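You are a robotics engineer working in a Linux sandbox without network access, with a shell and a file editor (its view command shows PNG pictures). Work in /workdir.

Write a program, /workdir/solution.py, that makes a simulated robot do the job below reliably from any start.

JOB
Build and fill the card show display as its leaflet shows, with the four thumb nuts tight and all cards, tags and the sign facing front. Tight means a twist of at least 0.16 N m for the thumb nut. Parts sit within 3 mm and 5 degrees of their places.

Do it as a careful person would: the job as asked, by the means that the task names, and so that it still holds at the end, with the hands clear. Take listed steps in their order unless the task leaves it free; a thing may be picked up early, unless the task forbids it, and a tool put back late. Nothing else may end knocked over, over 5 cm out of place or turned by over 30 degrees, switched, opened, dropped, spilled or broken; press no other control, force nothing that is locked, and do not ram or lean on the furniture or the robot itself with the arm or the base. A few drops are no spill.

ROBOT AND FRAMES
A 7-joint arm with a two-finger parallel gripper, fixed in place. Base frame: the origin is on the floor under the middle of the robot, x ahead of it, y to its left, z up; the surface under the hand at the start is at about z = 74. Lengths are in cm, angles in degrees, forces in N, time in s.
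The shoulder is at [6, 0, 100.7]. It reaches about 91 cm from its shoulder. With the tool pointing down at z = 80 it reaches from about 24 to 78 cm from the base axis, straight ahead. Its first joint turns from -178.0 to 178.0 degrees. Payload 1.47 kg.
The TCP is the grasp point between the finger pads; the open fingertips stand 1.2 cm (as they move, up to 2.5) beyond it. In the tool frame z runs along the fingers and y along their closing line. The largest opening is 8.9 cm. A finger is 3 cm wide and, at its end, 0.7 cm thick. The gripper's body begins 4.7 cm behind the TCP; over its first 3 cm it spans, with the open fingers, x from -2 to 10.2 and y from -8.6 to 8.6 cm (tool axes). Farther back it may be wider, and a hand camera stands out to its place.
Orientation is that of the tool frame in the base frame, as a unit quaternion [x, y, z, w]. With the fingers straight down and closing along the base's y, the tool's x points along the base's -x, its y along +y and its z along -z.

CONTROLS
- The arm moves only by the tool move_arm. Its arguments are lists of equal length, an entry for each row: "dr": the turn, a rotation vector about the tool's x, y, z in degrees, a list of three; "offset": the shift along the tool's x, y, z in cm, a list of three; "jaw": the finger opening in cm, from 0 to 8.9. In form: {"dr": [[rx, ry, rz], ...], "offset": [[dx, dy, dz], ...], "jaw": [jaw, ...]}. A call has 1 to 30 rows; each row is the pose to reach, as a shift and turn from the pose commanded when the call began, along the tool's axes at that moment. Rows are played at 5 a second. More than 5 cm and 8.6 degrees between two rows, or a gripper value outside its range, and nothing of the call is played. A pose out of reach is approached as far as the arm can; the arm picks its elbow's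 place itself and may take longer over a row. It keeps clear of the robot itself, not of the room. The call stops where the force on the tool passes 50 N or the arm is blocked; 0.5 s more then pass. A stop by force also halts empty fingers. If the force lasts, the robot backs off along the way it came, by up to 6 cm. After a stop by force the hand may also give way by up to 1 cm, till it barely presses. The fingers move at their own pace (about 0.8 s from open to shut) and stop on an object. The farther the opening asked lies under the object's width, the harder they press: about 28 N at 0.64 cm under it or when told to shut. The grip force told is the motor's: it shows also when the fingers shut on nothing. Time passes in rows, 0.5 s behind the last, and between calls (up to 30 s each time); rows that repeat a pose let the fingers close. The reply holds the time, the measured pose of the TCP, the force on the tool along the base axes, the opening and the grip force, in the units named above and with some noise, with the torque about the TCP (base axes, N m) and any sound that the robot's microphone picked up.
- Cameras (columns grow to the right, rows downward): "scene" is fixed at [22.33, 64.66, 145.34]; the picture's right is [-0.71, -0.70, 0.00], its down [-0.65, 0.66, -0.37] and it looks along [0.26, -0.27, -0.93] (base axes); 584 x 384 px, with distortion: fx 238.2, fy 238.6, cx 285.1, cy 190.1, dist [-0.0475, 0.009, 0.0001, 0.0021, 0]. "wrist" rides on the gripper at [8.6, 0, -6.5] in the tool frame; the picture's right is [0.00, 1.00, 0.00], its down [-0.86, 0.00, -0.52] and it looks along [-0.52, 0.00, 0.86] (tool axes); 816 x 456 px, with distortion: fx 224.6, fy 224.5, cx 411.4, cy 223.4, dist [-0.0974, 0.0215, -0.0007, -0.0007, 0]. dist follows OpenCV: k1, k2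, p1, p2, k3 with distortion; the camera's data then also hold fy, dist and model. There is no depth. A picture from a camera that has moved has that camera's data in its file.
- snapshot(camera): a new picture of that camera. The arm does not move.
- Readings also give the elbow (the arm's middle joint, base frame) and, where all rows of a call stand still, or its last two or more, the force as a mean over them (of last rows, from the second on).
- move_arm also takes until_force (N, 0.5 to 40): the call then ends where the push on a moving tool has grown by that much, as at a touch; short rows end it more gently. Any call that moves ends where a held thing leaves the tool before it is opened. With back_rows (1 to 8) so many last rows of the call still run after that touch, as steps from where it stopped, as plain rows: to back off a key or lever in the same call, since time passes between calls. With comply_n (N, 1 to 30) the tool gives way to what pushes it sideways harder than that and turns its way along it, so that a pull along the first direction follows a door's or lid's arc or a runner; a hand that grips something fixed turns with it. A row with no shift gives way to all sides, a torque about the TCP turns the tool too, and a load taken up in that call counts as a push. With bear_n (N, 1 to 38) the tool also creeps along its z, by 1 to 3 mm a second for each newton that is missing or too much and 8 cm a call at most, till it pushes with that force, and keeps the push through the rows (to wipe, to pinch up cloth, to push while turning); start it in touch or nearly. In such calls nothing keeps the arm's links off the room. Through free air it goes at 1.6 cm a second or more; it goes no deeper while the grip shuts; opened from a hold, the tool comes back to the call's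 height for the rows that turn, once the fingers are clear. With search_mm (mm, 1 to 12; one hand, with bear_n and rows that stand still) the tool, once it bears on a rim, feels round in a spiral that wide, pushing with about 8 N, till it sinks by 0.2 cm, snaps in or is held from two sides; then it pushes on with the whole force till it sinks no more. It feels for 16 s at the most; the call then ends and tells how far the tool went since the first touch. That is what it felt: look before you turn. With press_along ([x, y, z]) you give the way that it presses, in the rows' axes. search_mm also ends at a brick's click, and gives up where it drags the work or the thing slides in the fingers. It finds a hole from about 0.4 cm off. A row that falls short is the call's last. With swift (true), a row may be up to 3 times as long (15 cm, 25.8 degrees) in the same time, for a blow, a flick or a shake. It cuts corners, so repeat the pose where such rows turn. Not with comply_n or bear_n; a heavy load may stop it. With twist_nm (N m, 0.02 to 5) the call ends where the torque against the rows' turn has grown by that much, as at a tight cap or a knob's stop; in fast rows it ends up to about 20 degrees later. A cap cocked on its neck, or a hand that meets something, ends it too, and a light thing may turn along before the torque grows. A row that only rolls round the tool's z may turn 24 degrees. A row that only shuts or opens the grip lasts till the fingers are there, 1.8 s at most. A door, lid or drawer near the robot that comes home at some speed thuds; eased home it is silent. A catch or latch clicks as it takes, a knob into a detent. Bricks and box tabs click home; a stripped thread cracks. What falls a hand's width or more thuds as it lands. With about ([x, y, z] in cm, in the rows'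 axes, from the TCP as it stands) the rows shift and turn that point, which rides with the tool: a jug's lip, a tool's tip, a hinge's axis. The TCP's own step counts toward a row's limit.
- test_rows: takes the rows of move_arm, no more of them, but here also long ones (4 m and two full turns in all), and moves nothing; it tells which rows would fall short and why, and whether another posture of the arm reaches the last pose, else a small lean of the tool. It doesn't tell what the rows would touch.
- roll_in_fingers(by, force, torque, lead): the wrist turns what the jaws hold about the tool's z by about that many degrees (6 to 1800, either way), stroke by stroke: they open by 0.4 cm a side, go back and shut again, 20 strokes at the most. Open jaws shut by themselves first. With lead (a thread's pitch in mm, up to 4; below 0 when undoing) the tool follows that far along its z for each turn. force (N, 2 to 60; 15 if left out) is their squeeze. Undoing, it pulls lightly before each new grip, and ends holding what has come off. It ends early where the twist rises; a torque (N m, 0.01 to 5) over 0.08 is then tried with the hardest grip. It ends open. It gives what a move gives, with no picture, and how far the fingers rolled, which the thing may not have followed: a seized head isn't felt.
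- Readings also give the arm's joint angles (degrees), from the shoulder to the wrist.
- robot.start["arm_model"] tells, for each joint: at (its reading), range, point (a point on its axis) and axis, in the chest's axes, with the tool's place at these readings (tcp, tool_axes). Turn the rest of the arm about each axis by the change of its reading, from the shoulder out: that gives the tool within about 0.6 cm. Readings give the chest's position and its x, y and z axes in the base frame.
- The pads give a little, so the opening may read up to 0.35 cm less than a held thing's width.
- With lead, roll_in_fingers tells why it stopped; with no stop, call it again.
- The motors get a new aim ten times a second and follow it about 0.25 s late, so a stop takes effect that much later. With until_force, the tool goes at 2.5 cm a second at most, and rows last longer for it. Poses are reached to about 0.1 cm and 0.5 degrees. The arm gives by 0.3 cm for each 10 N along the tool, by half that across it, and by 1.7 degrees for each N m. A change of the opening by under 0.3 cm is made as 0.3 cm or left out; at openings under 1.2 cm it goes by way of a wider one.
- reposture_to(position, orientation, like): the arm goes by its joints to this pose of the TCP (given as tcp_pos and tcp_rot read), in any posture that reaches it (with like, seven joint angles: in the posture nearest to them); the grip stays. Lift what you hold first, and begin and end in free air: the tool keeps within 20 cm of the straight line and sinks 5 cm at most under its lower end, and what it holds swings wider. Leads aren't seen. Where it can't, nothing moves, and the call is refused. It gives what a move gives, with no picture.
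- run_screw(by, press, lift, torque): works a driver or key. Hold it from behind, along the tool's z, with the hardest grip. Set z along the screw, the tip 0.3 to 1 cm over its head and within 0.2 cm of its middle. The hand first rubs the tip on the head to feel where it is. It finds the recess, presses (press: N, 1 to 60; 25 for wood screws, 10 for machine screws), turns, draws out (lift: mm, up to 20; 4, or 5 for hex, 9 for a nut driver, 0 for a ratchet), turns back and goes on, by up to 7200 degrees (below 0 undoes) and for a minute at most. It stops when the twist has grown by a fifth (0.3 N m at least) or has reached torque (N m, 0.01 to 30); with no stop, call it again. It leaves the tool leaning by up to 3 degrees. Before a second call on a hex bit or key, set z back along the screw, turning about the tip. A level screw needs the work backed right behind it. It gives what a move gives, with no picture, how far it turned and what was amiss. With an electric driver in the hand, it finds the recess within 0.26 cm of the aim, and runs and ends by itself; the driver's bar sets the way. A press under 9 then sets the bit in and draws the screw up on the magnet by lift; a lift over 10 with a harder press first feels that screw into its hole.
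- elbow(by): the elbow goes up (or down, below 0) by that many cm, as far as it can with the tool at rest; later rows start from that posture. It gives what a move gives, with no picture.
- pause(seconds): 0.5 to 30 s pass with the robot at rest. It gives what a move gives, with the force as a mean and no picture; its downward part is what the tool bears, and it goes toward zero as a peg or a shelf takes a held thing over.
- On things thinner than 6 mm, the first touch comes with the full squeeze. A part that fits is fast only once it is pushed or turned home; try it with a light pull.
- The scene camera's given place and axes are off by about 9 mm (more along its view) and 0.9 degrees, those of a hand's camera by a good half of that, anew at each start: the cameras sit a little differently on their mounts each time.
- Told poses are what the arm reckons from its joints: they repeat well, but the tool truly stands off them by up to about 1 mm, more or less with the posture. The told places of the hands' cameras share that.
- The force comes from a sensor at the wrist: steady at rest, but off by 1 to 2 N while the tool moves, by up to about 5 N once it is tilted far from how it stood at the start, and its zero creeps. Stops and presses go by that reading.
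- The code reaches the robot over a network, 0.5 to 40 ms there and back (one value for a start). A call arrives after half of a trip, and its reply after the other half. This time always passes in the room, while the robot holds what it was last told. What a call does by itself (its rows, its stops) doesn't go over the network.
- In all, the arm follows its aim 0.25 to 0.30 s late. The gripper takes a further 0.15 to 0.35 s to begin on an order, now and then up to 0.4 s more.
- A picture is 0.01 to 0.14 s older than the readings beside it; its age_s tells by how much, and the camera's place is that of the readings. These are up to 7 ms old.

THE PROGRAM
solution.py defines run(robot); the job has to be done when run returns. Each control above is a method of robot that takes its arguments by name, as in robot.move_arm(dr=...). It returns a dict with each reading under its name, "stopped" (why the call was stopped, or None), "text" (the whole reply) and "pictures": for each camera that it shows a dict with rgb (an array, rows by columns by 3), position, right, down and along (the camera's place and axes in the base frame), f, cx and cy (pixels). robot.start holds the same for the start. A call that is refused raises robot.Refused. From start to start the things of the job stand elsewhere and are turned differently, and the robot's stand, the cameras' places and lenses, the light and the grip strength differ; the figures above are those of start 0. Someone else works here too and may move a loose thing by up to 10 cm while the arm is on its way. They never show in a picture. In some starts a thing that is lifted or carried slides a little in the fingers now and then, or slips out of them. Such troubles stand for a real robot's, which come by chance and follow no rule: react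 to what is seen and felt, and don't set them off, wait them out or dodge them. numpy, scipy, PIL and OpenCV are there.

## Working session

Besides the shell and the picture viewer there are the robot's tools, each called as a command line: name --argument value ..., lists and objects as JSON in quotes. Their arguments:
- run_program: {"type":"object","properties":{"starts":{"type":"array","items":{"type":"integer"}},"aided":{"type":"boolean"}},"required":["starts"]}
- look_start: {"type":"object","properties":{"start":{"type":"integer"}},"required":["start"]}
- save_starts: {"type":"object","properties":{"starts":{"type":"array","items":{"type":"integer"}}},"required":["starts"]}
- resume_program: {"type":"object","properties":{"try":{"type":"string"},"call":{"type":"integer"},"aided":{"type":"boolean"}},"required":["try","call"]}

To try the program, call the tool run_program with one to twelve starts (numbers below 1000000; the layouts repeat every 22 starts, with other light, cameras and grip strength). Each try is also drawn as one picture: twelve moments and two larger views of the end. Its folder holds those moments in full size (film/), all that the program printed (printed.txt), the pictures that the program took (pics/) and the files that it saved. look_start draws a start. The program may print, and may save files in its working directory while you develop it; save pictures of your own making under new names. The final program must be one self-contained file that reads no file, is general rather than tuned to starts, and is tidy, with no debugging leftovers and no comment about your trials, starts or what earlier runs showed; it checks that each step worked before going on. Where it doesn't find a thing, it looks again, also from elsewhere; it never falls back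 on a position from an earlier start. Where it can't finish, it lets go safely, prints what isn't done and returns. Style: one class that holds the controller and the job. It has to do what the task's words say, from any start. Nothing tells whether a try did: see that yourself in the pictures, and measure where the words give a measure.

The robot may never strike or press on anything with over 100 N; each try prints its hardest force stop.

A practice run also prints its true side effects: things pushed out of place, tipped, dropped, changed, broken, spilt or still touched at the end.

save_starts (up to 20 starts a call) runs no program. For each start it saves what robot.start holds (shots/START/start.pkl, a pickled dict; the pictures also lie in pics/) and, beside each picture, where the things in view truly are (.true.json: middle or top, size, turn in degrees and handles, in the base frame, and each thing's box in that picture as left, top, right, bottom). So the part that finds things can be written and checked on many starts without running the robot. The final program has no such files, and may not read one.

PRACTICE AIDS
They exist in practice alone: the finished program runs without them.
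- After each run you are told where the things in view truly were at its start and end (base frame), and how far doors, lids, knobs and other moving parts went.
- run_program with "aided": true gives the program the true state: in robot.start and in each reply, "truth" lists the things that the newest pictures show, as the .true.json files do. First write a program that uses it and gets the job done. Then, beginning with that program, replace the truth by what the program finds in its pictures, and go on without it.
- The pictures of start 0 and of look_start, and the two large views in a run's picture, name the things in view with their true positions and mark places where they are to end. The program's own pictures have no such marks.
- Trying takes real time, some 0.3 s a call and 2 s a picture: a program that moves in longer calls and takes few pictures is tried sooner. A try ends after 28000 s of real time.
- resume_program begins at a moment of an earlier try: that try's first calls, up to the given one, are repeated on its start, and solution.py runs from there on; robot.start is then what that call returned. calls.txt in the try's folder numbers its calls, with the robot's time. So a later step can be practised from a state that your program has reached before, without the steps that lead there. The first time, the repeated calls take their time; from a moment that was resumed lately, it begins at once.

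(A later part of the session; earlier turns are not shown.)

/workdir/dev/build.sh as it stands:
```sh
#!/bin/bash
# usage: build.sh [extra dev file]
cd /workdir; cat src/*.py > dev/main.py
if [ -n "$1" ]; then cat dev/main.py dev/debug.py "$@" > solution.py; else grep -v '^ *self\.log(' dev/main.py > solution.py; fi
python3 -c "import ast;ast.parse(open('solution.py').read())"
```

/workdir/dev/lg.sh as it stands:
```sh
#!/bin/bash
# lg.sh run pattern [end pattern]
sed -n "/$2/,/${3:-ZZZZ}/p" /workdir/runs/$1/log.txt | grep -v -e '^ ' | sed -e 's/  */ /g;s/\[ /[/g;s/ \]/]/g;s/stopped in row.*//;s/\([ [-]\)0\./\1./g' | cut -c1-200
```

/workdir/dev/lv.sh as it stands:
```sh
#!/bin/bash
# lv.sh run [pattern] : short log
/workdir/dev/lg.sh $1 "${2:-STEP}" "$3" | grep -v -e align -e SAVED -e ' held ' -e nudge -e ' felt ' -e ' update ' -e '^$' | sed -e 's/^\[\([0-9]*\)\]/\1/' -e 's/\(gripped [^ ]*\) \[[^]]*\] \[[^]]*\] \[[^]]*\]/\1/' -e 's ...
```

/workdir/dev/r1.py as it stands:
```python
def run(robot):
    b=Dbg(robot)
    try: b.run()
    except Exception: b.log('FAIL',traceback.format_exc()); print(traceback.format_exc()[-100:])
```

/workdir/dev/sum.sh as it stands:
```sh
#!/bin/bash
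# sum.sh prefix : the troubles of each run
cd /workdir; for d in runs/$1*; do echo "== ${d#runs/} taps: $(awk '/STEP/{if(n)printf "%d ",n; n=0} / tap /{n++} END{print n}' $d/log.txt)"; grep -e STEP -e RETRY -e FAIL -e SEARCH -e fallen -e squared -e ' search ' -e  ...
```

```bash
cd /workdir; for r in 038_start153 039_start153 040_start152 041_start148; do echo "== $r"; W=150 dev/lv.sh $r "." | grep -v -e ' tap ' -e ' rim ' -e ' gripped' -e 'loose' -e ' roll ' -e stance| head -48; done
```

```text
== 038_start153
413 STEP lower rail
413 plan 62 24:26.1+10 w2.8 l0 2:15.0+10 w2.8 l0 .0
432 dragged [.01 -.05 .01 -.04 -.11 -.] [-2. 1.1 4.6] [. .08 -.01]
433 LOST rail [67.11 5.88 76.12]
449 likeliest 1.50/0.90/0 1.50/0.89/0 1.50/0.90/0 1.49/0.90/0 1.49/0.90/0
480 likeliest 1.55/0.92/0 1.55/0.93/0 1.54/0.93/0 1.54/0.93/0 1.54/0.92/0
480 print False [-705.11 -398.4 -704.8 -398.39]
480 found .923 0 T:-.0 -.0 .1 tilt 0
480 pick None [. . 2.93] [. -. 1.] 2.8 3.6
496 lifted 2.79 T:0.1 -.1 .0 tilt 0
505 watch .832 .667 [.03 .01 .03 -.01 -.06 .02] T:0.0 .0 -.0 tilt 1
515 watch .863 .833 [-. -.01 .03 .01 .02 -.07] T:-.0 -.1 .0 tilt 1
522 home [.02 .02 .04 .13 .1 -.29]
== 039_start153
442 STEP lower rail
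442 LOST rail [59.37 20.43 76.12]
455 recount rail T:0.0 -.0 -.0 tilt 0
455 likeliest 1.49/0.95/14 1.48/0.95/14 1.48/0.95/14 1.47/0.95/14 1.47/0.95/14
485 likeliest 1.44/0.91/15 1.43/0.91/15 1.42/0.91/15 1.41/0.91/15 1.41/0.91/15
485 print False [-662.61 -371.8 -662.6 -371.79]
485 found .908 14 T:0.0 .0 .0 tilt 15 !!
485 pick None [. . 2.93] [.15 .2 .97] 2.8 4.4
503 lifted 2.79 T:0.0 -.1 -.0 tilt 15 !!
512 watch .857 .833 [-.03 -.03 -.21 .02 -.12 .01] T:0.0 -.1 -.2 tilt 0
521 watch .819 .833 [. -.03 -.05 .01 -.01 -.02] T:0.1 -.1 -.0 tilt 0
527 home [.07 .02 -.02 .13 -.03 .06]
533 STEP lower left nut
533 pick None [. . 2.74] [. -. 1.] 2.5 4.1
548 lifted 2.48 T:-11.6 -17.5 -1.3 tilt 0 !!
575 home [.01 -.04 .57 -.21 .07 .34]
762 tight True [-.9 .1 .1] [.01 . -.23]
771 STEP lower right nut
771 pick None [. . 2.74] [-. -. 1.] 2.5 4.1
784 lifted 2.45 T:-4.0 -5.0 -1.4 tilt 0 !!
808 home [.08 . .57 -.05 -.06 -.03]
969 tight True [.5 -1.3 -.2] [.05 -.05 -.15]
977 STEP upper rail
977 pick None [. . 3.88] [-. -. 1.] 2.8 4.4
993 lifted 2.79 T:0.1 -.1 -.0 tilt 0
1001 watch .867 1.0 [.04 -.02 -.04 -.01 -.21 -.06] T:0.1 -.1 -.0 tilt 3 !!
1010 watch .866 1.0 [. .02 .03 -.01 .04 -.02] T:-.0 -.0 .1 tilt 3 !!
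1018 home [-.04 .03 -. .24 -.1 .05]
== 040_start152
1078 STEP upper right nut
1078 plan 377 77:27.2+19 w2.5 l-29 57:5.1+19 w2.5 l60 57:4.7+17 w2.5 l59 37:1.5+17 w2.5 l-29 .009
1100 dragged [.11 -.01 .11 .01 .11 -.18] [1.4 -1.2 3.] [-.01 .05 .]
1101 LOST nut [56.41 22.74 75.73]
1118 likeliest 1.79/0.92/179 1.79/0.91/179 1.79/0.91/179 1.63/0.75/0 1.61/0.73/0
1140 likeliest 1.68/0.87/179 1.68/0.86/179 1.66/0.85/179 1.65/0.84/179 1.48/0.71/0
1140 found .866 179 T:-17.2 27.3 -9.7 tilt 0 !!
1140 plan 204 65:1.6+19 w2.5 l-29 41:5.1+19 w2.5 l60 41:2.7+18 w2.5 l-44 52:2.9+18 w2.5 l44 .013
1140 pick None [. 1.15 -1.47] [.5 . .87] 2.5 3.4
1163 ground .062 [. -1. .7] [.1 .01 .08]
1170 lifted 2.33 T:7.1 31.6 -8.4 tilt 0 !!
1204 LOST nut [59.15 7.66 75.73]
1219 likeliest 1.90/0.95/0 1.88/0.94/0 1.88/0.94/0 1.88/0.93/0 1.87/0.92/1
1244 likeliest 1.77/0.84/0 1.76/0.82/0 1.73/0.80/0 1.72/0.79/0 1.10/0.41/48
1244 found .835 0 T:-35.6 -20.7 9.7 tilt 0 !!
1244 pick None [. . 2.74] [-. . 1.] 2.5 4.1
1258 lifted 2.33 T:-35.6 -20.7 8.4 tilt 0 !!
1283 home [.01 .05 .59 .04 -.1 .09]
1442 tight True [.3 .2 .3] [.03 .07 -.28]
== 041_start148
2096 STEP white tag
2096 LOST white tag [6.03 56.24 77.09]
2113 likeliest 1.24/0.88/1 1.22/0.86/1 1.22/0.86/1 1.22/0.86/1 1.20/0.80/12
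2140 likeliest 1.37/0.85/1 1.36/0.84/1 1.33/0.81/2 1.33/0.81/2 1.33/0.81/1
2140 print True [.02 .09 .13 .03]
2158 print True [.13 .39 .5 .06]
2158 found .849 178 T:-.1 -.0 -.1 tilt 180 !!
2158 plan 922 51:3.0+20 w3.4 l-30 28:4.9+20 w3.4 l59 28:5.1+20 w3.4 l60 0:3.2+20 w3.4 l-30 3.391
2158 pick white tag [. -2.43 .74] [.51 -.02 .86] 3.4 4.3
2206 lifted 3.39 T:0.1 -.1 -.0 tilt 180 !!
2221 watch .821 .647 [-.06 -. . -.16 -.17 .01] T:-.0 -.0 .1 tilt 89 !!
2242 LOST white tag [52.45 18.85 77.09]
2258 likeliest 1.72/0.95/96 1.72/0.95/94 1.71/0.94/84 1.71/0.93/90 1.71/0.94/85
2279 likeliest 1.61/0.89/93 1.61/0.89/93 1.61/0.88/86 1.59/0.86/86 1.58/0.86/93
2279 print True [.49 1.96 1.97 1.84]
2279 found .887 90 T:0.1 .0 .0 tilt 90 !!
2289 plan 54 51:3.0+21 w3.4 l45 0:4.5+21 w3.4 l-45 3.391
2289 pick white tag [. -2.7 4.57] [-.71 . .71] 3.4 4.3
2310 ground .058 [.2 . .3] [-.01 .14 .07]
2317 lifted 3.39 T:-.0 .0 .0 tilt 90 !!
2337 watch .829 .684 [.02 .09 -.04 .18 -.06 -.01] T:0.0 -.1 -.0 tilt 1
2374 home [-.04 .15 -. .14 .18 .06]
2390 LOST white tag [6.16 56.44 77.09]
2407 likeliest 1.19/0.80/1 1.19/0.80/1 1.18/0.80/1 1.18/0.80/1 1.18/0.79/1
2432 likeliest 1.33/0.87/0 1.32/0.87/0 1.32/0.87/0 1.31/0.86/0 1.31/0.86/0
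2432 print False [-.3 .09 .13 .06]
2432 found .873 0 T:0.0 -.0 .1 tilt 1
2432 pick white tag [-.43 . 4.37] [-.17 . .99] .3 1.9
2459 lifted .28 T:0.0 -.0 .0 tilt 0
2489 home [.06 .03 .01 -.17 -.25 .22]
```

```bash
cd /workdir; dev/build.sh; python3 dev/lint.py; cp solution.py dev/clean_042.py; dev/build.sh dev/r1.py
```

```text
no doc __init__
no doc pose
no doc box_edges
no doc side_edges
2208 lines; 0 double blanks
```

run_program --starts '[157,158,159,160,161,162,163,164,165,166,167,168]' --aided true

```text
start 157: the program ran to its end; ended at 2297 s after 977 calls; force stops 0; side effects: none; picture: runs/042_start157/film.png
truly, at the start (base frame, cm): display plinth middle [45.5, 36.4, 75.1], turned -50.0 degrees; slotted rail middle [68.3, 11.9, 76.0], turned -131.0 degrees; slotted rail middle [71.0, 5.6, 76.0], turned 43.0 degrees; stepped side middle [57.9, 9.4, 80.3], turned -47.0 degrees; stepped side middle [68.2, 18.9, 80.3], turned -47.0 degrees; red card slab middle [17.8, 62.6, 81.7], turned -47.0 degrees; blue card slab middle [7.7, 53.1, 81.7], turned -47.0 degrees; yellow card slab middle [24.5, 68.9, 81.7], turned -47.0 degrees; green card slab middle [14.4, 59.4, 81.7], turned -47.0 degrees; purple card slab middle [21.2, 65.7, 81.7], turned -47.0 degrees; orange card slab middle [11.1, 56.2, 81.7], turned -47.0 degrees; white price tag middle [20.3, 48.5, 77.0], turned -47.0 degrees; pink price tag middle [24.7, 52.6, 77.0], turned -47.0 degrees; teal price tag middle [16.0, 44.4, 77.0], turned -47.0 degrees; display sign middle [30.4, 58.2, 76.4], turned -47.0 degrees; thumb nut middle [51.3, 12.1, 75.6], turned 133.0 degrees
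truly, at the end (base frame, cm): display plinth middle [45.5, 36.4, 75.1], turned -50.0 degrees; slotted rail middle [51.1, 41.1, 83.5], turned -50.0 degrees; slotted rail middle [46.5, 37.2, 79.5], turned 130.0 degrees; stepped side middle [57.0, 29.3, 80.2], turned -51.0 degrees; stepped side middle [40.6, 49.0, 80.2], turned -51.0 degrees; red card slab middle [37.9, 38.6, 81.4], turned -50.0 degrees; blue card slab middle [46.3, 28.6, 81.4], turned -50.0 degrees; yellow card slab middle [42.4, 42.2, 85.8], turned -50.0 degrees; green card slab middle [50.7, 32.3, 85.8], turned -50.0 degrees; purple card slab middle [46.9, 46.2, 89.8], turned -50.0 degrees; orange card slab middle [55.2, 36.2, 89.8], turned -50.0 degrees; white price tag middle [42.1, 33.5, 77.3], turned -50.0 degrees; pink price tag middle [46.5, 37.2, 81.7], turned -50.0 degrees; teal price tag middle [51.1, 41.1, 85.7], turned -50.0 degrees; display sign middle [39.3, 31.2, 76.7], turned -50.0 degrees; thumb nut middle [38.3, 47.1, 81.3], turned -118.0 degrees
The display is built and filled.

start 158: the program ran to its end; ended at 2265 s after 929 calls; force stops 0; side effects: none; picture: runs/042_start158/film.png
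truly, at the start (base frame, cm): display plinth middle [42.4, 37.9, 75.1], turned -125.0 degrees; slotted rail middle [64.5, 12.5, 76.0], turned 43.0 degrees; slotted rail middle [65.1, 4.9, 76.0], turned -144.0 degrees; stepped side middle [55.2, 12.3, 80.3], turned -47.0 degrees; stepped side middle [65.5, 21.8, 80.3], turned -47.0 degrees; red card slab middle [15.6, 64.3, 81.7], turned -39.0 degrees; blue card slab middle [6.9, 53.5, 81.7], turned -39.0 degrees; yellow card slab middle [21.4, 71.4, 81.7], turned -39.0 degrees; green card slab middle [12.7, 60.7, 81.7], turned -39.0 degrees; purple card slab middle [18.5, 67.9, 81.7], turned -39.0 degrees; orange card slab middle [9.8, 57.1, 81.7], turned -39.0 degrees; white price tag middle [20.0, 50.7, 77.0], turned -39.0 degrees; pink price tag middle [23.8, 55.3, 77.0], turned -39.0 degrees; teal price tag middle [16.3, 46.0, 77.0], turned -39.0 degrees; display sign middle [28.7, 61.7, 76.4], turned -39.0 degrees; thumb nut middle [47.7, 14.1, 75.6], turned -136.0 degrees
truly, at the end (base frame, cm): display plinth middle [42.4, 37.8, 75.1], turned -125.0 degrees; slotted rail middle [43.5, 37.2, 79.5], turned 55.0 degrees; slotted rail middle [48.3, 33.8, 83.5], turned -125.0 degrees; stepped side middle [38.5, 25.0, 80.2], turned -125.0 degrees; stepped side middle [53.2, 46.0, 80.2], turned -125.0 degrees; red card slab middle [42.5, 45.8, 81.4], turned -125.0 degrees; blue card slab middle [35.1, 35.1, 81.4], turned -125.0 degrees; yellow card slab middle [47.2, 42.5, 85.8], turned -125.0 degrees; green card slab middle [39.8, 31.9, 85.8], turned -125.0 degrees; purple card slab middle [52.1, 39.1, 89.8], turned -125.0 degrees; orange card slab middle [44.6, 28.4, 89.8], turned -125.0 degrees; white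 price tag middle [38.8, 40.4, 77.3], turned -125.0 degrees; pink price tag middle [43.5, 37.2, 81.7], turned -125.0 degrees; teal price tag middle [48.3, 33.8, 85.7], turned -125.0 degrees; display sign middle [35.7, 42.6, 76.7], turned -125.0 degrees; thumb nut middle [50.7, 47.7, 81.3], turned -41.0 degrees
Not done: sign.

start 159: the program ran to its end; ended at 3602 s after 1506 calls; force stops 1, the hardest at 50 N; side effects: none; picture: runs/042_start159/film.png
truly, at the start (base frame, cm): display plinth middle [30.3, 34.4, 75.1], turned -38.0 degrees; slotted rail middle [60.0, 12.1, 76.0], turned 48.0 degrees; slotted rail middle [66.3, 10.7, 76.0], turned 44.0 degrees; stepped side middle [50.8, 11.1, 80.3], turned -42.0 degrees; stepped side middle [60.2, 21.4, 80.3], turned -42.0 degrees; red card slab middle [7.0, 66.6, 81.7], turned -45.0 degrees; blue card slab middle [-2.7, 56.8, 81.7], turned -45.0 degrees; yellow card slab middle [13.4, 73.1, 81.7], turned -45.0 degrees; green card slab middle [3.7, 63.3, 81.7], turned -45.0 degrees; purple card slab middle [10.2, 69.9, 81.7], turned -45.0 degrees; orange card slab middle [0.5, 60.0, 81.7], turned -45.0 degrees; white price tag middle [10.0, 52.6, 77.0], turned -45.0 degrees; pink price tag middle [14.2, 56.9, 77.0], turned -45.0 degrees; teal price tag middle [5.8, 48.3, 77.0], turned -45.0 degrees; display sign middle [19.7, 62.7, 76.4], turned -45.0 degrees; thumb nut middle [46.3, 13.1, 75.6], turned -158.0 degrees
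truly, at the end (base frame, cm): display plinth middle [30.3, 34.4, 75.1], turned -38.0 degrees; slotted rail middle [34.8, 40.0, 83.5], turned 142.0 degrees; slotted rail middle [31.0, 35.4, 79.5], turned 142.0 degrees; stepped side middle [43.0, 29.8, 80.2], turned -38.0 degrees; stepped side middle [22.8, 45.6, 80.2], turned -38.0 degrees; red card slab middle [22.4, 34.9, 81.4], turned -38.0 degrees; blue card slab middle [32.7, 26.9, 81.4], turned -38.0 degrees; yellow card slab middle [25.9, 39.4, 85.8], turned -38.0 degrees; green card slab middle [36.2, 31.4, 85.8], turned -38.0 degrees; purple card slab middle [33.6, 45.9, 78.0], turned -43.0 degrees; orange card slab middle [39.9, 36.0, 89.8], turned -38.0 degrees; white price tag middle [27.5, 30.9, 77.3], turned -38.0 degrees; pink price tag middle [31.1, 35.4, 81.7], turned -38.0 degrees; teal price tag middle [34.8, 40.0, 85.7], turned -38.0 degrees; display sign middle [25.3, 28.0, 76.7], turned -38.0 degrees; thumb nut middle [41.1, 27.4, 81.3], turned -6.0 degrees
Stopped: at the purple card, the fingers missed it.
Not done: purple card.

start 160: the program ran to its end; ended at 2393 s after 1010 calls; force stops 0; side effects: none; picture: runs/042_start160/film.png
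truly, at the start (base frame, cm): display plinth middle [31.0, 45.0, 75.1], turned -64.0 degrees; slotted rail middle [57.4, 21.1, 76.0], turned 45.0 degrees; slotted rail middle [61.3, 17.2, 76.0], turned 45.0 degrees; stepped side middle [48.1, 20.5, 80.3], turned -45.0 degrees; stepped side middle [58.0, 30.4, 80.3], turned -45.0 degrees; red card slab middle [7.1, 74.6, 81.7], turned -45.0 degrees; blue card slab middle [-2.6, 64.8, 81.7], turned -45.0 degrees; yellow card slab middle [13.6, 81.1, 81.7], turned -45.0 degrees; green card slab middle [3.9, 71.3, 81.7], turned -45.0 degrees; purple card slab middle [10.4, 77.9, 81.7], turned -45.0 degrees; orange card slab middle [0.6, 68.1, 81.7], turned -45.0 degrees; white price tag middle [10.1, 60.6, 77.0], turned -45.0 degrees; pink price tag middle [14.4, 64.8, 77.0], turned -45.0 degrees; teal price tag middle [5.9, 56.4, 77.0], turned -45.0 degrees; display sign middle [19.9, 70.6, 76.4], turned -45.0 degrees; thumb nut middle [41.4, 23.0, 75.6], turned 135.0 degrees
truly, at the end (base frame, cm): display plinth middle [31.0, 45.0, 75.1], turned -63.0 degrees; slotted rail middle [32.1, 45.6, 79.5], turned 117.0 degrees; slotted rail middle [37.4, 48.3, 83.5], turned 117.0 degrees; stepped side middle [40.6, 35.4, 80.2], turned -63.0 degrees; stepped side middle [29.0, 58.3, 80.2], turned -64.0 degrees; red card slab middle [24.1, 48.9, 81.4], turned -63.0 degrees; blue card slab middle [30.0, 37.2, 81.4], turned -63.0 degrees; yellow card slab middle [29.3, 51.4, 85.8], turned -63.0 degrees; green card slab middle [35.1, 39.9, 85.8], turned -63.0 degrees; purple card slab middle [34.5, 54.2, 89.8], turned -63.0 degrees; orange card slab middle [40.4, 42.4, 89.8], turned -63.0 degrees; white price tag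 middle [27.0, 43.1, 77.3], turned -63.0 degrees; pink price tag middle [32.1, 45.6, 81.7], turned -63.0 degrees; teal price tag middle [37.5, 48.2, 85.7], turned -63.0 degrees; display sign middle [23.7, 41.4, 76.7], turned -63.0 degrees; thumb nut middle [26.4, 57.0, 81.3], turned -98.0 degrees
The display is built and filled.

start 161: the program ran to its end; ended at 2643 s after 1175 calls; force stops 0; side effects: none; picture: runs/042_start161/film.png
truly, at the start (base frame, cm): display plinth middle [26.9, 40.8, 75.1], turned 165.0 degrees; slotted rail middle [53.8, 17.6, 76.0], turned 45.0 degrees; slotted rail middle [58.5, 8.7, 75.8], turned -120.0 degrees; stepped side middle [44.5, 17.0, 80.3], turned -45.0 degrees; stepped side middle [54.4, 26.9, 80.3], turned -45.0 degrees; red card slab middle [3.6, 71.1, 81.7], turned -45.0 degrees; blue card slab middle [-6.2, 61.3, 81.7], turned -45.0 degrees; yellow card slab middle [10.1, 77.6, 81.7], turned -45.0 degrees; green card slab middle [0.4, 67.8, 81.7], turned -45.0 degrees; purple card slab middle [6.9, 74.3, 81.7], turned -45.0 degrees; orange card slab middle [-2.9, 64.6, 81.7], turned -45.0 degrees; white price tag middle [6.6, 57.1, 77.0], turned -45.0 degrees; pink price tag middle [10.8, 61.3, 77.0], turned -45.0 degrees; teal price tag middle [2.3, 52.8, 77.0], turned -45.0 degrees; display sign middle [16.3, 67.1, 76.4], turned -45.0 degrees; thumb nut middle [37.8, 19.4, 75.6], turned 135.0 degrees
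truly, at the end (base frame, cm): display plinth middle [26.9, 40.8, 75.1], turned 166.0 degrees; slotted rail middle [26.6, 39.6, 79.5], turned -14.0 degrees; slotted rail middle [25.1, 33.8, 83.5], turned 166.0 degrees; stepped side middle [13.4, 39.9, 80.2], turned 166.0 degrees; stepped side middle [38.2, 33.6, 80.2], turned 165.0 degrees; red card slab middle [34.3, 43.5, 81.4], turned 166.0 degrees; blue card slab middle [21.7, 46.7, 81.4], turned 166.0 degrees; yellow card slab middle [33.0, 37.9, 85.8], turned 166.0 degrees; green card slab middle [20.3, 41.2, 85.8], turned 166.0 degrees; purple card slab middle [31.5, 32.2, 89.8], turned 166.0 degrees; orange card slab middle [18.7, 35.4, 89.8], turned 166.0 degrees; white price tag middle [27.9, 45.1, 77.3], turned 165.0 degrees; pink price tag middle [26.6, 39.6, 81.7], turned 166.0 degrees; teal price tag middle [25.1, 33.8, 85.7], turned 166.0 degrees; display sign middle [29.0, 48.7, 76.7], turned 166.0 degrees; thumb nut middle [12.7, 37.0, 85.3], turned -93.0 degrees
The display is built and filled.

start 162: the program ran to its end; ended at 2620 s after 1124 calls; force stops 0; side effects: none; picture: runs/042_start162/film.png
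truly, at the start (base frame, cm): display plinth middle [44.5, 5.6, 75.1], turned -89.0 degrees; slotted rail middle [44.0, -31.9, 76.0], turned 2.0 degrees; slotted rail middle [44.1, -37.5, 76.0], turned 2.0 degrees; stepped side middle [36.8, -25.9, 80.3], turned -88.0 degrees; stepped side middle [50.8, -25.5, 80.3], turned -88.0 degrees; red card slab middle [47.8, 42.7, 81.7], turned -90.0 degrees; blue card slab middle [34.0, 42.7, 81.7], turned -90.0 degrees; yellow card slab middle [57.0, 42.7, 81.7], turned -90.0 degrees; green card slab middle [43.2, 42.7, 81.7], turned -90.0 degrees; purple card slab middle [52.4, 42.7, 81.7], turned -90.0 degrees; orange card slab middle [38.6, 42.7, 81.7], turned -90.0 degrees; white price tag middle [40.0, 30.7, 77.0], turned -90.0 degrees; pink price tag middle [46.0, 30.7, 77.0], turned -90.0 degrees; teal price tag middle [34.0, 30.7, 77.0], turned -90.0 degrees; display sign middle [54.0, 30.9, 76.4], turned -90.0 degrees; thumb nut middle [33.6, -19.5, 75.6], turned 92.0 degrees
truly, at the end (base frame, cm): display plinth middle [44.5, 5.5, 75.1], turned -89.0 degrees; slotted rail middle [45.7, 5.6, 79.5], turned 91.0 degrees; slotted rail middle [51.7, 5.7, 83.5], turned 91.0 degrees; stepped side middle [48.8, -7.2, 80.2], turned -89.0 degrees; stepped side middle [48.5, 18.4, 80.2], turned -90.0 degrees; red card slab middle [40.0, 12.0, 81.4], turned -89.0 degrees; blue card slab middle [40.1, -1.0, 81.4], turned -89.0 degrees; yellow card slab middle [45.6, 12.1, 85.8], turned -89.0 degrees; green card slab middle [45.8, -0.9, 85.8], turned -89.0 degrees; purple card slab middle [51.6, 12.1, 89.8], turned -89.0 degrees; orange card slab middle [51.8, -0.8, 89.8], turned -89.0 degrees; white price tag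 middle [40.1, 5.5, 77.3], turned -89.0 degrees; pink price tag middle [45.7, 5.6, 81.7], turned -89.0 degrees; teal price tag middle [51.7, 5.6, 85.7], turned -89.0 degrees; display sign middle [36.4, 5.5, 76.7], turned -89.0 degrees; thumb nut middle [51.8, -7.2, 85.3], turned 170.0 degrees
The display is built and filled.

start 163: the program ran to its end; ended at 2350 s after 1036 calls; force stops 0; side effects: none; picture: runs/042_start163/film.png
truly, at the start (base frame, cm): display plinth middle [33.3, 32.5, 75.1], turned -57.0 degrees; slotted rail middle [61.3, 8.0, 76.0], turned 50.0 degrees; slotted rail middle [65.6, 4.4, 76.0], turned 50.0 degrees; stepped side middle [52.1, 6.6, 80.3], turned -40.0 degrees; stepped side middle [61.0, 17.3, 80.3], turned -40.0 degrees; red card slab middle [9.5, 62.5, 81.7], turned -45.0 degrees; blue card slab middle [-0.2, 52.7, 81.7], turned -45.0 degrees; yellow card slab middle [15.9, 69.1, 81.7], turned -45.0 degrees; green card slab middle [6.2, 59.3, 81.7], turned -45.0 degrees; purple card slab middle [12.7, 65.8, 81.7], turned -45.0 degrees; orange card slab middle [3.0, 56.0, 81.7], turned -45.0 degrees; white price tag middle [12.5, 48.6, 77.0], turned -45.0 degrees; pink price tag middle [16.8, 52.8, 77.0], turned -45.0 degrees; teal price tag middle [8.3, 44.3, 77.0], turned -45.0 degrees; display sign middle [22.2, 58.7, 76.4], turned -45.0 degrees; thumb nut middle [46.6, 9.7, 75.6], turned 164.0 degrees
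truly, at the end (base frame, cm): display plinth middle [33.2, 32.5, 75.1], turned -57.0 degrees; slotted rail middle [34.2, 33.2, 79.5], turned 124.0 degrees; slotted rail middle [39.3, 36.5, 83.5], turned 124.0 degrees; stepped side middle [43.8, 24.1, 80.2], turned -57.0 degrees; stepped side middle [29.7, 45.4, 80.2], turned -57.0 degrees; red card slab middle [25.9, 35.4, 81.4], turned -57.0 degrees; blue card slab middle [33.1, 24.6, 81.4], turned -57.0 degrees; yellow card slab middle [30.6, 38.6, 85.8], turned -56.0 degrees; green card slab middle [37.9, 27.8, 85.8], turned -56.0 degrees; purple card slab middle [35.7, 41.9, 89.8], turned -56.0 degrees; orange card slab middle [42.9, 31.1, 89.8], turned -56.0 degrees; white price tag middle [29.6, 30.0, 77.3], turned -57.0 degrees; pink price tag middle [34.3, 33.2, 81.7], turned -56.0 degrees; teal price tag middle [39.3, 36.5, 85.7], turned -56.0 degrees; display sign middle [26.4, 28.0, 76.7], turned -57.0 degrees; thumb nut middle [46.3, 25.8, 85.3], turned -106.0 degrees
The display is built and filled.

start 164: the program ran to its end; ended at 2659 s after 1213 calls; force stops 0; side effects: none; picture: runs/042_start164/film.png
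truly, at the start (base frame, cm): display plinth middle [48.3, -0.5, 75.1], turned -84.0 degrees; slotted rail middle [43.9, -35.5, 76.0], turned 2.0 degrees; slotted rail middle [41.9, -45.3, 75.7], turned 10.0 degrees; stepped side middle [36.7, -29.6, 80.3], turned -88.0 degrees; stepped side middle [50.7, -29.1, 80.3], turned -88.0 degrees; red card slab middle [45.0, 37.4, 81.7], turned -90.0 degrees; blue card slab middle [31.2, 37.4, 81.7], turned -90.0 degrees; yellow card slab middle [54.2, 37.5, 81.7], turned -90.0 degrees; green card slab middle [40.4, 37.4, 81.7], turned -90.0 degrees; purple card slab middle [49.6, 37.5, 81.7], turned -90.0 degrees; orange card slab middle [35.8, 37.4, 81.7], turned -90.0 degrees; white price tag middle [37.3, 25.4, 77.0], turned -90.0 degrees; pink price tag middle [43.3, 25.4, 77.0], turned -90.0 degrees; teal price tag middle [31.3, 25.4, 77.0], turned -90.0 degrees; display sign middle [51.3, 25.7, 76.4], turned -90.0 degrees; thumb nut middle [31.8, -25.1, 75.6], turned -123.0 degrees
truly, at the end (base frame, cm): display plinth middle [48.3, -0.5, 75.1], turned -84.0 degrees; slotted rail middle [49.5, -0.4, 79.5], turned -84.0 degrees; slotted rail middle [55.5, 0.1, 83.5], turned -84.0 degrees; stepped side middle [53.7, -12.9, 80.2], turned -85.0 degrees; stepped side middle [51.2, 12.6, 80.2], turned -85.0 degrees; red card slab middle [43.2, 5.5, 81.4], turned -84.0 degrees; blue card slab middle [44.5, -7.5, 81.4], turned -84.0 degrees; yellow card slab middle [49.0, 6.1, 85.8], turned -84.0 degrees; green card slab middle [50.2, -6.8, 85.8], turned -84.0 degrees; purple card slab middle [54.9, 6.5, 89.8], turned -84.0 degrees; orange card slab middle [56.2, -6.3, 89.8], turned -84.0 degrees; white price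 tag middle [43.9, -1.0, 77.3], turned -85.0 degrees; pink price tag middle [49.6, -0.3, 81.7], turned -84.0 degrees; teal price tag middle [55.6, 0.1, 85.7], turned -84.0 degrees; display sign middle [40.2, -1.4, 76.7], turned -84.0 degrees; thumb nut middle [56.7, -12.6, 85.3], turned -9.0 degrees
The display is built and filled.

start 165: the program ran to its end; ended at 2307 s after 985 calls; force stops 0; side effects: none; picture: runs/042_start165/film.png
truly, at the start (base frame, cm): display plinth middle [44.1, -3.2, 75.1], turned -88.0 degrees; slotted rail middle [45.0, -38.4, 76.0], turned 4.0 degrees; slotted rail middle [39.5, -44.2, 76.0], turned 9.0 degrees; stepped side middle [37.6, -32.8, 80.3], turned -86.0 degrees; stepped side middle [51.5, -31.8, 80.3], turned -86.0 degrees; red card slab middle [45.3, 36.5, 81.7], turned -85.0 degrees; blue card slab middle [31.5, 35.2, 81.7], turned -85.0 degrees; yellow card slab middle [54.4, 37.3, 81.7], turned -85.0 degrees; green card slab middle [40.7, 36.1, 81.7], turned -85.0 degrees; purple card slab middle [49.9, 36.9, 81.7], turned -85.0 degrees; orange card slab middle [36.1, 35.7, 81.7], turned -85.0 degrees; white price tag middle [38.6, 23.8, 77.0], turned -85.0 degrees; pink price tag middle [44.6, 24.4, 77.0], turned -85.0 degrees; teal price tag middle [32.6, 23.3, 77.0], turned -85.0 degrees; display sign middle [52.5, 25.3, 76.4], turned -85.0 degrees; thumb nut middle [34.1, -26.6, 75.6], turned 94.0 degrees
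truly, at the end (base frame, cm): display plinth middle [44.2, -3.2, 75.1], turned -88.0 degrees; slotted rail middle [51.4, -3.0, 83.5], turned -88.0 degrees; slotted rail middle [45.4, -3.2, 79.5], turned -88.0 degrees; stepped side middle [48.8, -15.9, 80.2], turned -89.0 degrees; stepped side middle [47.9, 9.7, 80.2], turned -89.0 degrees; red card slab middle [39.5, 3.1, 81.4], turned -88.0 degrees; blue card slab middle [39.9, -9.8, 81.4], turned -88.0 degrees; yellow card slab middle [45.2, 3.4, 85.8], turned -88.0 degrees; green card slab middle [45.7, -9.7, 85.8], turned -88.0 degrees; purple card slab middle [51.2, 3.5, 89.8], turned -88.0 degrees; orange card slab middle [51.7, -9.5, 89.8], turned -88.0 degrees; white price tag middle [39.8, -3.4, 77.3], turned -88.0 degrees; pink price tag middle [45.4, -3.2, 81.7], turned -88.0 degrees; teal price tag middle [51.5, -3.0, 85.7], turned -88.0 degrees; display sign middle [36.0, -3.5, 76.7], turned -88.0 degrees; thumb nut middle [51.8, -15.8, 85.3], turned -159.0 degrees
The display is built and filled.

start 166: the program ran to its end; ended at 2415 s after 1024 calls; force stops 0; side effects: none; picture: runs/042_start166/film.png
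truly, at the start (base frame, cm): display plinth middle [35.0, 47.2, 75.1], turned -164.0 degrees; slotted rail middle [56.3, 20.0, 76.0], turned 47.0 degrees; slotted rail middle [63.1, 14.4, 75.9], turned 37.0 degrees; stepped side middle [47.1, 19.0, 80.3], turned -43.0 degrees; stepped side middle [56.6, 29.3, 80.3], turned -43.0 degrees; red card slab middle [6.1, 73.4, 81.7], turned -45.0 degrees; blue card slab middle [-3.7, 63.7, 81.7], turned -45.0 degrees; yellow card slab middle [12.7, 79.8, 81.7], turned -45.0 degrees; green card slab middle [2.8, 70.1, 81.7], turned -45.0 degrees; purple card slab middle [9.4, 76.6, 81.7], turned -45.0 degrees; orange card slab middle [-0.5, 66.9, 81.7], turned -45.0 degrees; white price tag middle [8.9, 59.3, 77.0], turned -45.0 degrees; pink price tag middle [13.2, 63.5, 77.0], turned -45.0 degrees; teal price tag middle [4.7, 55.1, 77.0], turned -45.0 degrees; display sign middle [18.8, 69.3, 76.4], turned -45.0 degrees; thumb nut middle [40.3, 21.2, 75.6], turned 137.0 degrees
truly, at the end (base frame, cm): display plinth middle [35.0, 47.2, 75.1], turned -164.0 degrees; slotted rail middle [35.3, 46.1, 79.5], turned 16.0 degrees; slotted rail middle [37.0, 40.4, 83.5], turned 16.0 degrees; stepped side middle [23.8, 39.6, 80.2], turned -164.0 degrees; stepped side middle [48.5, 46.8, 80.2], turned -164.0 degrees; red card slab middle [40.0, 53.3, 81.4], turned -164.0 degrees; blue card slab middle [27.5, 49.7, 81.4], turned -164.0 degrees; yellow card slab middle [41.6, 47.9, 85.8], turned -164.0 degrees; green card slab middle [29.1, 44.2, 85.8], turned -164.0 degrees; purple card slab middle [43.2, 42.2, 89.8], turned -164.0 degrees; orange card slab middle [30.8, 38.5, 89.8], turned -164.0 degrees; pink price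 tag middle [35.3, 46.1, 81.7], turned -164.0 degrees; teal price tag middle [37.0, 40.4, 85.7], turned -164.0 degrees; display sign middle [32.7, 55.0, 76.7], turned -164.0 degrees; thumb nut middle [24.7, 36.7, 85.3], turned -113.0 degrees; thumb nut middle [23.0, 42.5, 81.3], turned 176.0 degrees
The display is built and filled.

start 167: the program ran to its end; ended at 2281 s after 972 calls; force stops 0; side effects: none; picture: runs/042_start167/film.png
truly, at the start (base frame, cm): display plinth middle [35.3, 39.4, 75.1], turned -118.0 degrees; slotted rail middle [60.9, 10.5, 76.0], turned 45.0 degrees; slotted rail middle [68.6, 5.3, 75.8], turned -146.0 degrees; stepped side middle [51.6, 9.9, 80.3], turned -45.0 degrees; stepped side middle [61.5, 19.8, 80.3], turned -45.0 degrees; red card slab middle [10.7, 64.0, 81.7], turned -45.0 degrees; blue card slab middle [0.9, 54.2, 81.7], turned -45.0 degrees; yellow card slab middle [17.2, 70.5, 81.7], turned -45.0 degrees; green card slab middle [7.4, 60.7, 81.7], turned -45.0 degrees; purple card slab middle [13.9, 67.2, 81.7], turned -45.0 degrees; orange card slab middle [4.2, 57.5, 81.7], turned -45.0 degrees; white price tag middle [13.6, 50.0, 77.0], turned -45.0 degrees; pink price tag middle [17.9, 54.2, 77.0], turned -45.0 degrees; teal price tag middle [9.4, 45.7, 77.0], turned -45.0 degrees; display sign middle [23.4, 60.0, 76.4], turned -45.0 degrees; thumb nut middle [44.9, 12.4, 75.6], turned 135.0 degrees
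truly, at the end (base frame, cm): display plinth middle [35.3, 39.4, 75.1], turned -118.0 degrees; slotted rail middle [36.3, 38.8, 79.5], turned 62.0 degrees; slotted rail middle [41.6, 36.1, 83.5], turned -118.0 degrees; stepped side middle [32.9, 26.1, 80.2], turned -118.0 degrees; stepped side middle [44.9, 48.7, 80.2], turned -118.0 degrees; red card slab middle [34.4, 47.2, 81.4], turned -118.0 degrees; blue card slab middle [28.3, 35.7, 81.4], turned -118.0 degrees; yellow card slab middle [39.4, 44.6, 85.8], turned -118.0 degrees; green card slab middle [33.3, 33.0, 85.8], turned -118.0 degrees; purple card slab middle [44.7, 41.8, 89.8], turned -118.0 degrees; orange card slab middle [38.5, 30.3, 89.8], turned -118.0 degrees; white price tag middle [31.3, 41.5, 77.3], turned -118.0 degrees; pink price tag middle [36.4, 38.8, 81.7], turned -118.0 degrees; teal price tag middle [41.6, 36.0, 85.7], turned -118.0 degrees; display sign middle [28.0, 43.1, 76.7], turned -118.0 degrees; thumb nut middle [35.6, 24.7, 85.3], turned -133.0 degrees
The display is built and filled.

start 168: the program ran to its end; ended at 2705 s after 1175 calls; force stops 0; side effects: none; picture: runs/042_start168/film.png
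truly, at the start (base frame, cm): display plinth middle [40.2, 38.6, 75.1], turned -158.0 degrees; slotted rail middle [65.1, 13.7, 76.0], turned 49.0 degrees; slotted rail middle [69.3, 10.0, 76.0], turned 49.0 degrees; stepped side middle [55.9, 12.4, 80.3], turned -41.0 degrees; stepped side middle [65.0, 23.0, 80.3], turned -41.0 degrees; red card slab middle [14.2, 67.5, 81.7], turned -45.0 degrees; blue card slab middle [4.5, 57.8, 81.7], turned -45.0 degrees; yellow card slab middle [20.7, 74.0, 81.7], turned -45.0 degrees; green card slab middle [11.0, 64.3, 81.7], turned -45.0 degrees; purple card slab middle [17.5, 70.8, 81.7], turned -45.0 degrees; orange card slab middle [7.7, 61.0, 81.7], turned -45.0 degrees; white price tag middle [17.2, 53.5, 77.0], turned -45.0 degrees; pink price tag middle [21.4, 57.8, 77.0], turned -45.0 degrees; teal price tag middle [12.9, 49.3, 77.0], turned -45.0 degrees; display sign middle [26.9, 63.6, 76.4], turned -45.0 degrees; thumb nut middle [50.1, 14.7, 75.6], turned -117.0 degrees
truly, at the end (base frame, cm): display plinth middle [40.2, 38.6, 75.1], turned -158.0 degrees; slotted rail middle [43.0, 32.1, 83.5], turned -158.0 degrees; slotted rail middle [40.7, 37.5, 79.5], turned 23.0 degrees; stepped side middle [29.9, 29.9, 80.2], turned -158.0 degrees; stepped side middle [53.6, 39.6, 80.2], turned -158.0 degrees; red card slab middle [44.6, 45.3, 81.4], turned -158.0 degrees; blue card slab middle [32.5, 40.3, 81.4], turned -158.0 degrees; yellow card slab middle [46.8, 40.0, 85.8], turned -157.0 degrees; green card slab middle [34.7, 35.0, 85.8], turned -157.0 degrees; purple card slab middle [49.0, 34.5, 89.8], turned -158.0 degrees; orange card slab middle [37.0, 29.6, 89.8], turned -158.0 degrees; white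 price tag middle [38.6, 42.8, 77.3], turned -158.0 degrees; pink price tag middle [40.7, 37.5, 81.7], turned -157.0 degrees; teal price tag middle [43.0, 32.0, 85.7], turned -158.0 degrees; display sign middle [37.1, 46.2, 76.7], turned -158.0 degrees; thumb nut middle [28.8, 32.7, 81.3], turned 6.0 degrees
The display is built and filled.
```

```bash
cd /workdir; dev/sum.sh 042 10; W=160 dev/lv.sh 042_start158 "STEP sign" "STEP blue" | grep -v -e ' tap ' -e ' rim ' | head -70
```

```text
== 042_start157 taps: 12 1 1 1 1 1 1 1 1 1 1 1 1 1 1 1 1 1 0
purple card: [2195] TILTS dis2
white tag: [2291] END dis2 []
== 042_start158 taps: 3 1 1 1 1 1 1 1 1 1 1 1 1 1 1 2 1 1 0
purple card: [2138] TILTS 
white tag: [2259] END ['sign']
== 042_start159 taps: 1 20 1 1 1 1 1 1 1 1 1 5 1 1 1 2 1 0
lower right nut: [680] RETRY it slipped out of the fingers []
lower right nut: [744] RETRY the fingers missed it []
upper right nut: [1275] RETRY the fingers missed it []
upper right nut: [1343] RETRY it slipped out of the fingers []
purple card: [2557] RETRY it slipped out of the fingers [('purple card slab', [33.6, 45.9, 78.0], -133.0, 90)]
purple card: [2669] RETRY it isn't where it was [('purple card slab', [33.6, 45.9, 78.0], -43.0, 90)]
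purple card: [2771] RETRY it can't be found [('purple card slab', [33.6, 45.9, 78.0], -43.0, 90)]
purple card: [2897] RETRY the fingers missed it [('purple card slab', [33.6, 45.9, 78.0], -43.0, 90)]
purple card: [2997] RETRY it can't be found [('purple card slab', [33.6, 45.9, 78.0], -43.0, 90)]
purple card: [3100] RETRY it can't be found [('purple card slab', [33.6, 45.9, 78.0], -43.0, 90)]
== 042_start160 taps: 3 1 1 1 1 1 1 1 1 1 1 3 1 2 1 2 1 2 0
purple card: [2262] TILTS 
white tag: [2387] END []
== 042_start161 taps: 1 1 1 1 1 1 1 1 1 8 1 3 1 1 1 2 1 2 0
purple card: [2460] TILTS yel2
white tag: [2638] END []
== 042_start162 taps: 1 1 1 3 3 5 3 3 4 1 1 1 1 1 1 1 1 2 0
upper rail: [697] RETRY it isn't where it was []
purple card: [2157] RETRY it slipped out of the fingers []
purple card: [2405] TILTS ora2
white tag: [2615] END []
== 042_start163 taps: 3 1 1 3 1 21 1 3 1 1 1 1 1 1 1 1 1 1 0
purple card: [2231] TILTS whi3
white tag: [2344] END whi3 []
== 042_start164 taps: 20 1 10 1 1 26 1 1 1 3 1 1 1 1 1 1 1 1 0
upper rail: [1103] RETRY it doesn't go onto its studs []
purple card: [2555] TILTS dis2
white tag: [2652] END dis2 []
== 042_start165 taps: 3 1 1 1 1 1 1 1 1 1 1 5 1 1 1 1 1 1 0
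purple card: [2034] TILTS whi3
white tag: [2301] END whi3 tea2 []
== 042_start166 taps: 1 2 1 1 1 1 1 4 1 1 1 1 1 2 1 2 1 2 0
purple card: [2316] TILTS 
white tag: [2410] END []
== 042_start167 taps: 1 1 1 3 3 3 3 3 4 1 1 1 1 1 1 1 1 1 0
purple card: [2020] TILTS yel2
white tag: [2275] END []
== 042_start168 taps: 1 7 1 1 1 1 1 3 1 1 1 1 1 1 1 3 1 1 0
lower rail: [283] RETRY it slipped out of the fingers []
upper left nut: [848] RETRY it slipped out of the fingers []
purple card: [2449] TILTS blu2 gre4
white tag: [2700] END []
1400 STEP sign
1400 pick None [. -. 3.95] [. . 1.] .3 1.9
1412 gripped .28 [60.7 49.7 13.5 74.8 -12.1 57.2 114.7]
1414 lifted .28 T:0.1 .1 .0 tilt 0
1462 home [-.08 .02 .01 -.03 .19 .01]
1485 stance sign .888 -.031 T:-.1 -.0 -.0 tilt 0
1518 stance sign .926 .017 T:-.1 -.0 -.0 tilt 0
1518 STEP blue card
2158 STEP sign
2175 stance sign .923 .239 T:-.1 -.0 -.0 tilt 0
2203 stance sign .886 .237 T:-.1 -.0 .0 tilt 0
2203 STEP teal tag
2224 stance teal tag .926 .011 T:0.0 -.0 .0 tilt 0
2224 STEP pink tag
2244 stance pink tag .9 .027 T:-.1 .0 .0 tilt 0
2244 STEP white tag
2259 stance white tag .851 .014 T:-.0 .1 -.0 tilt 0
2259 END ['sign']
```

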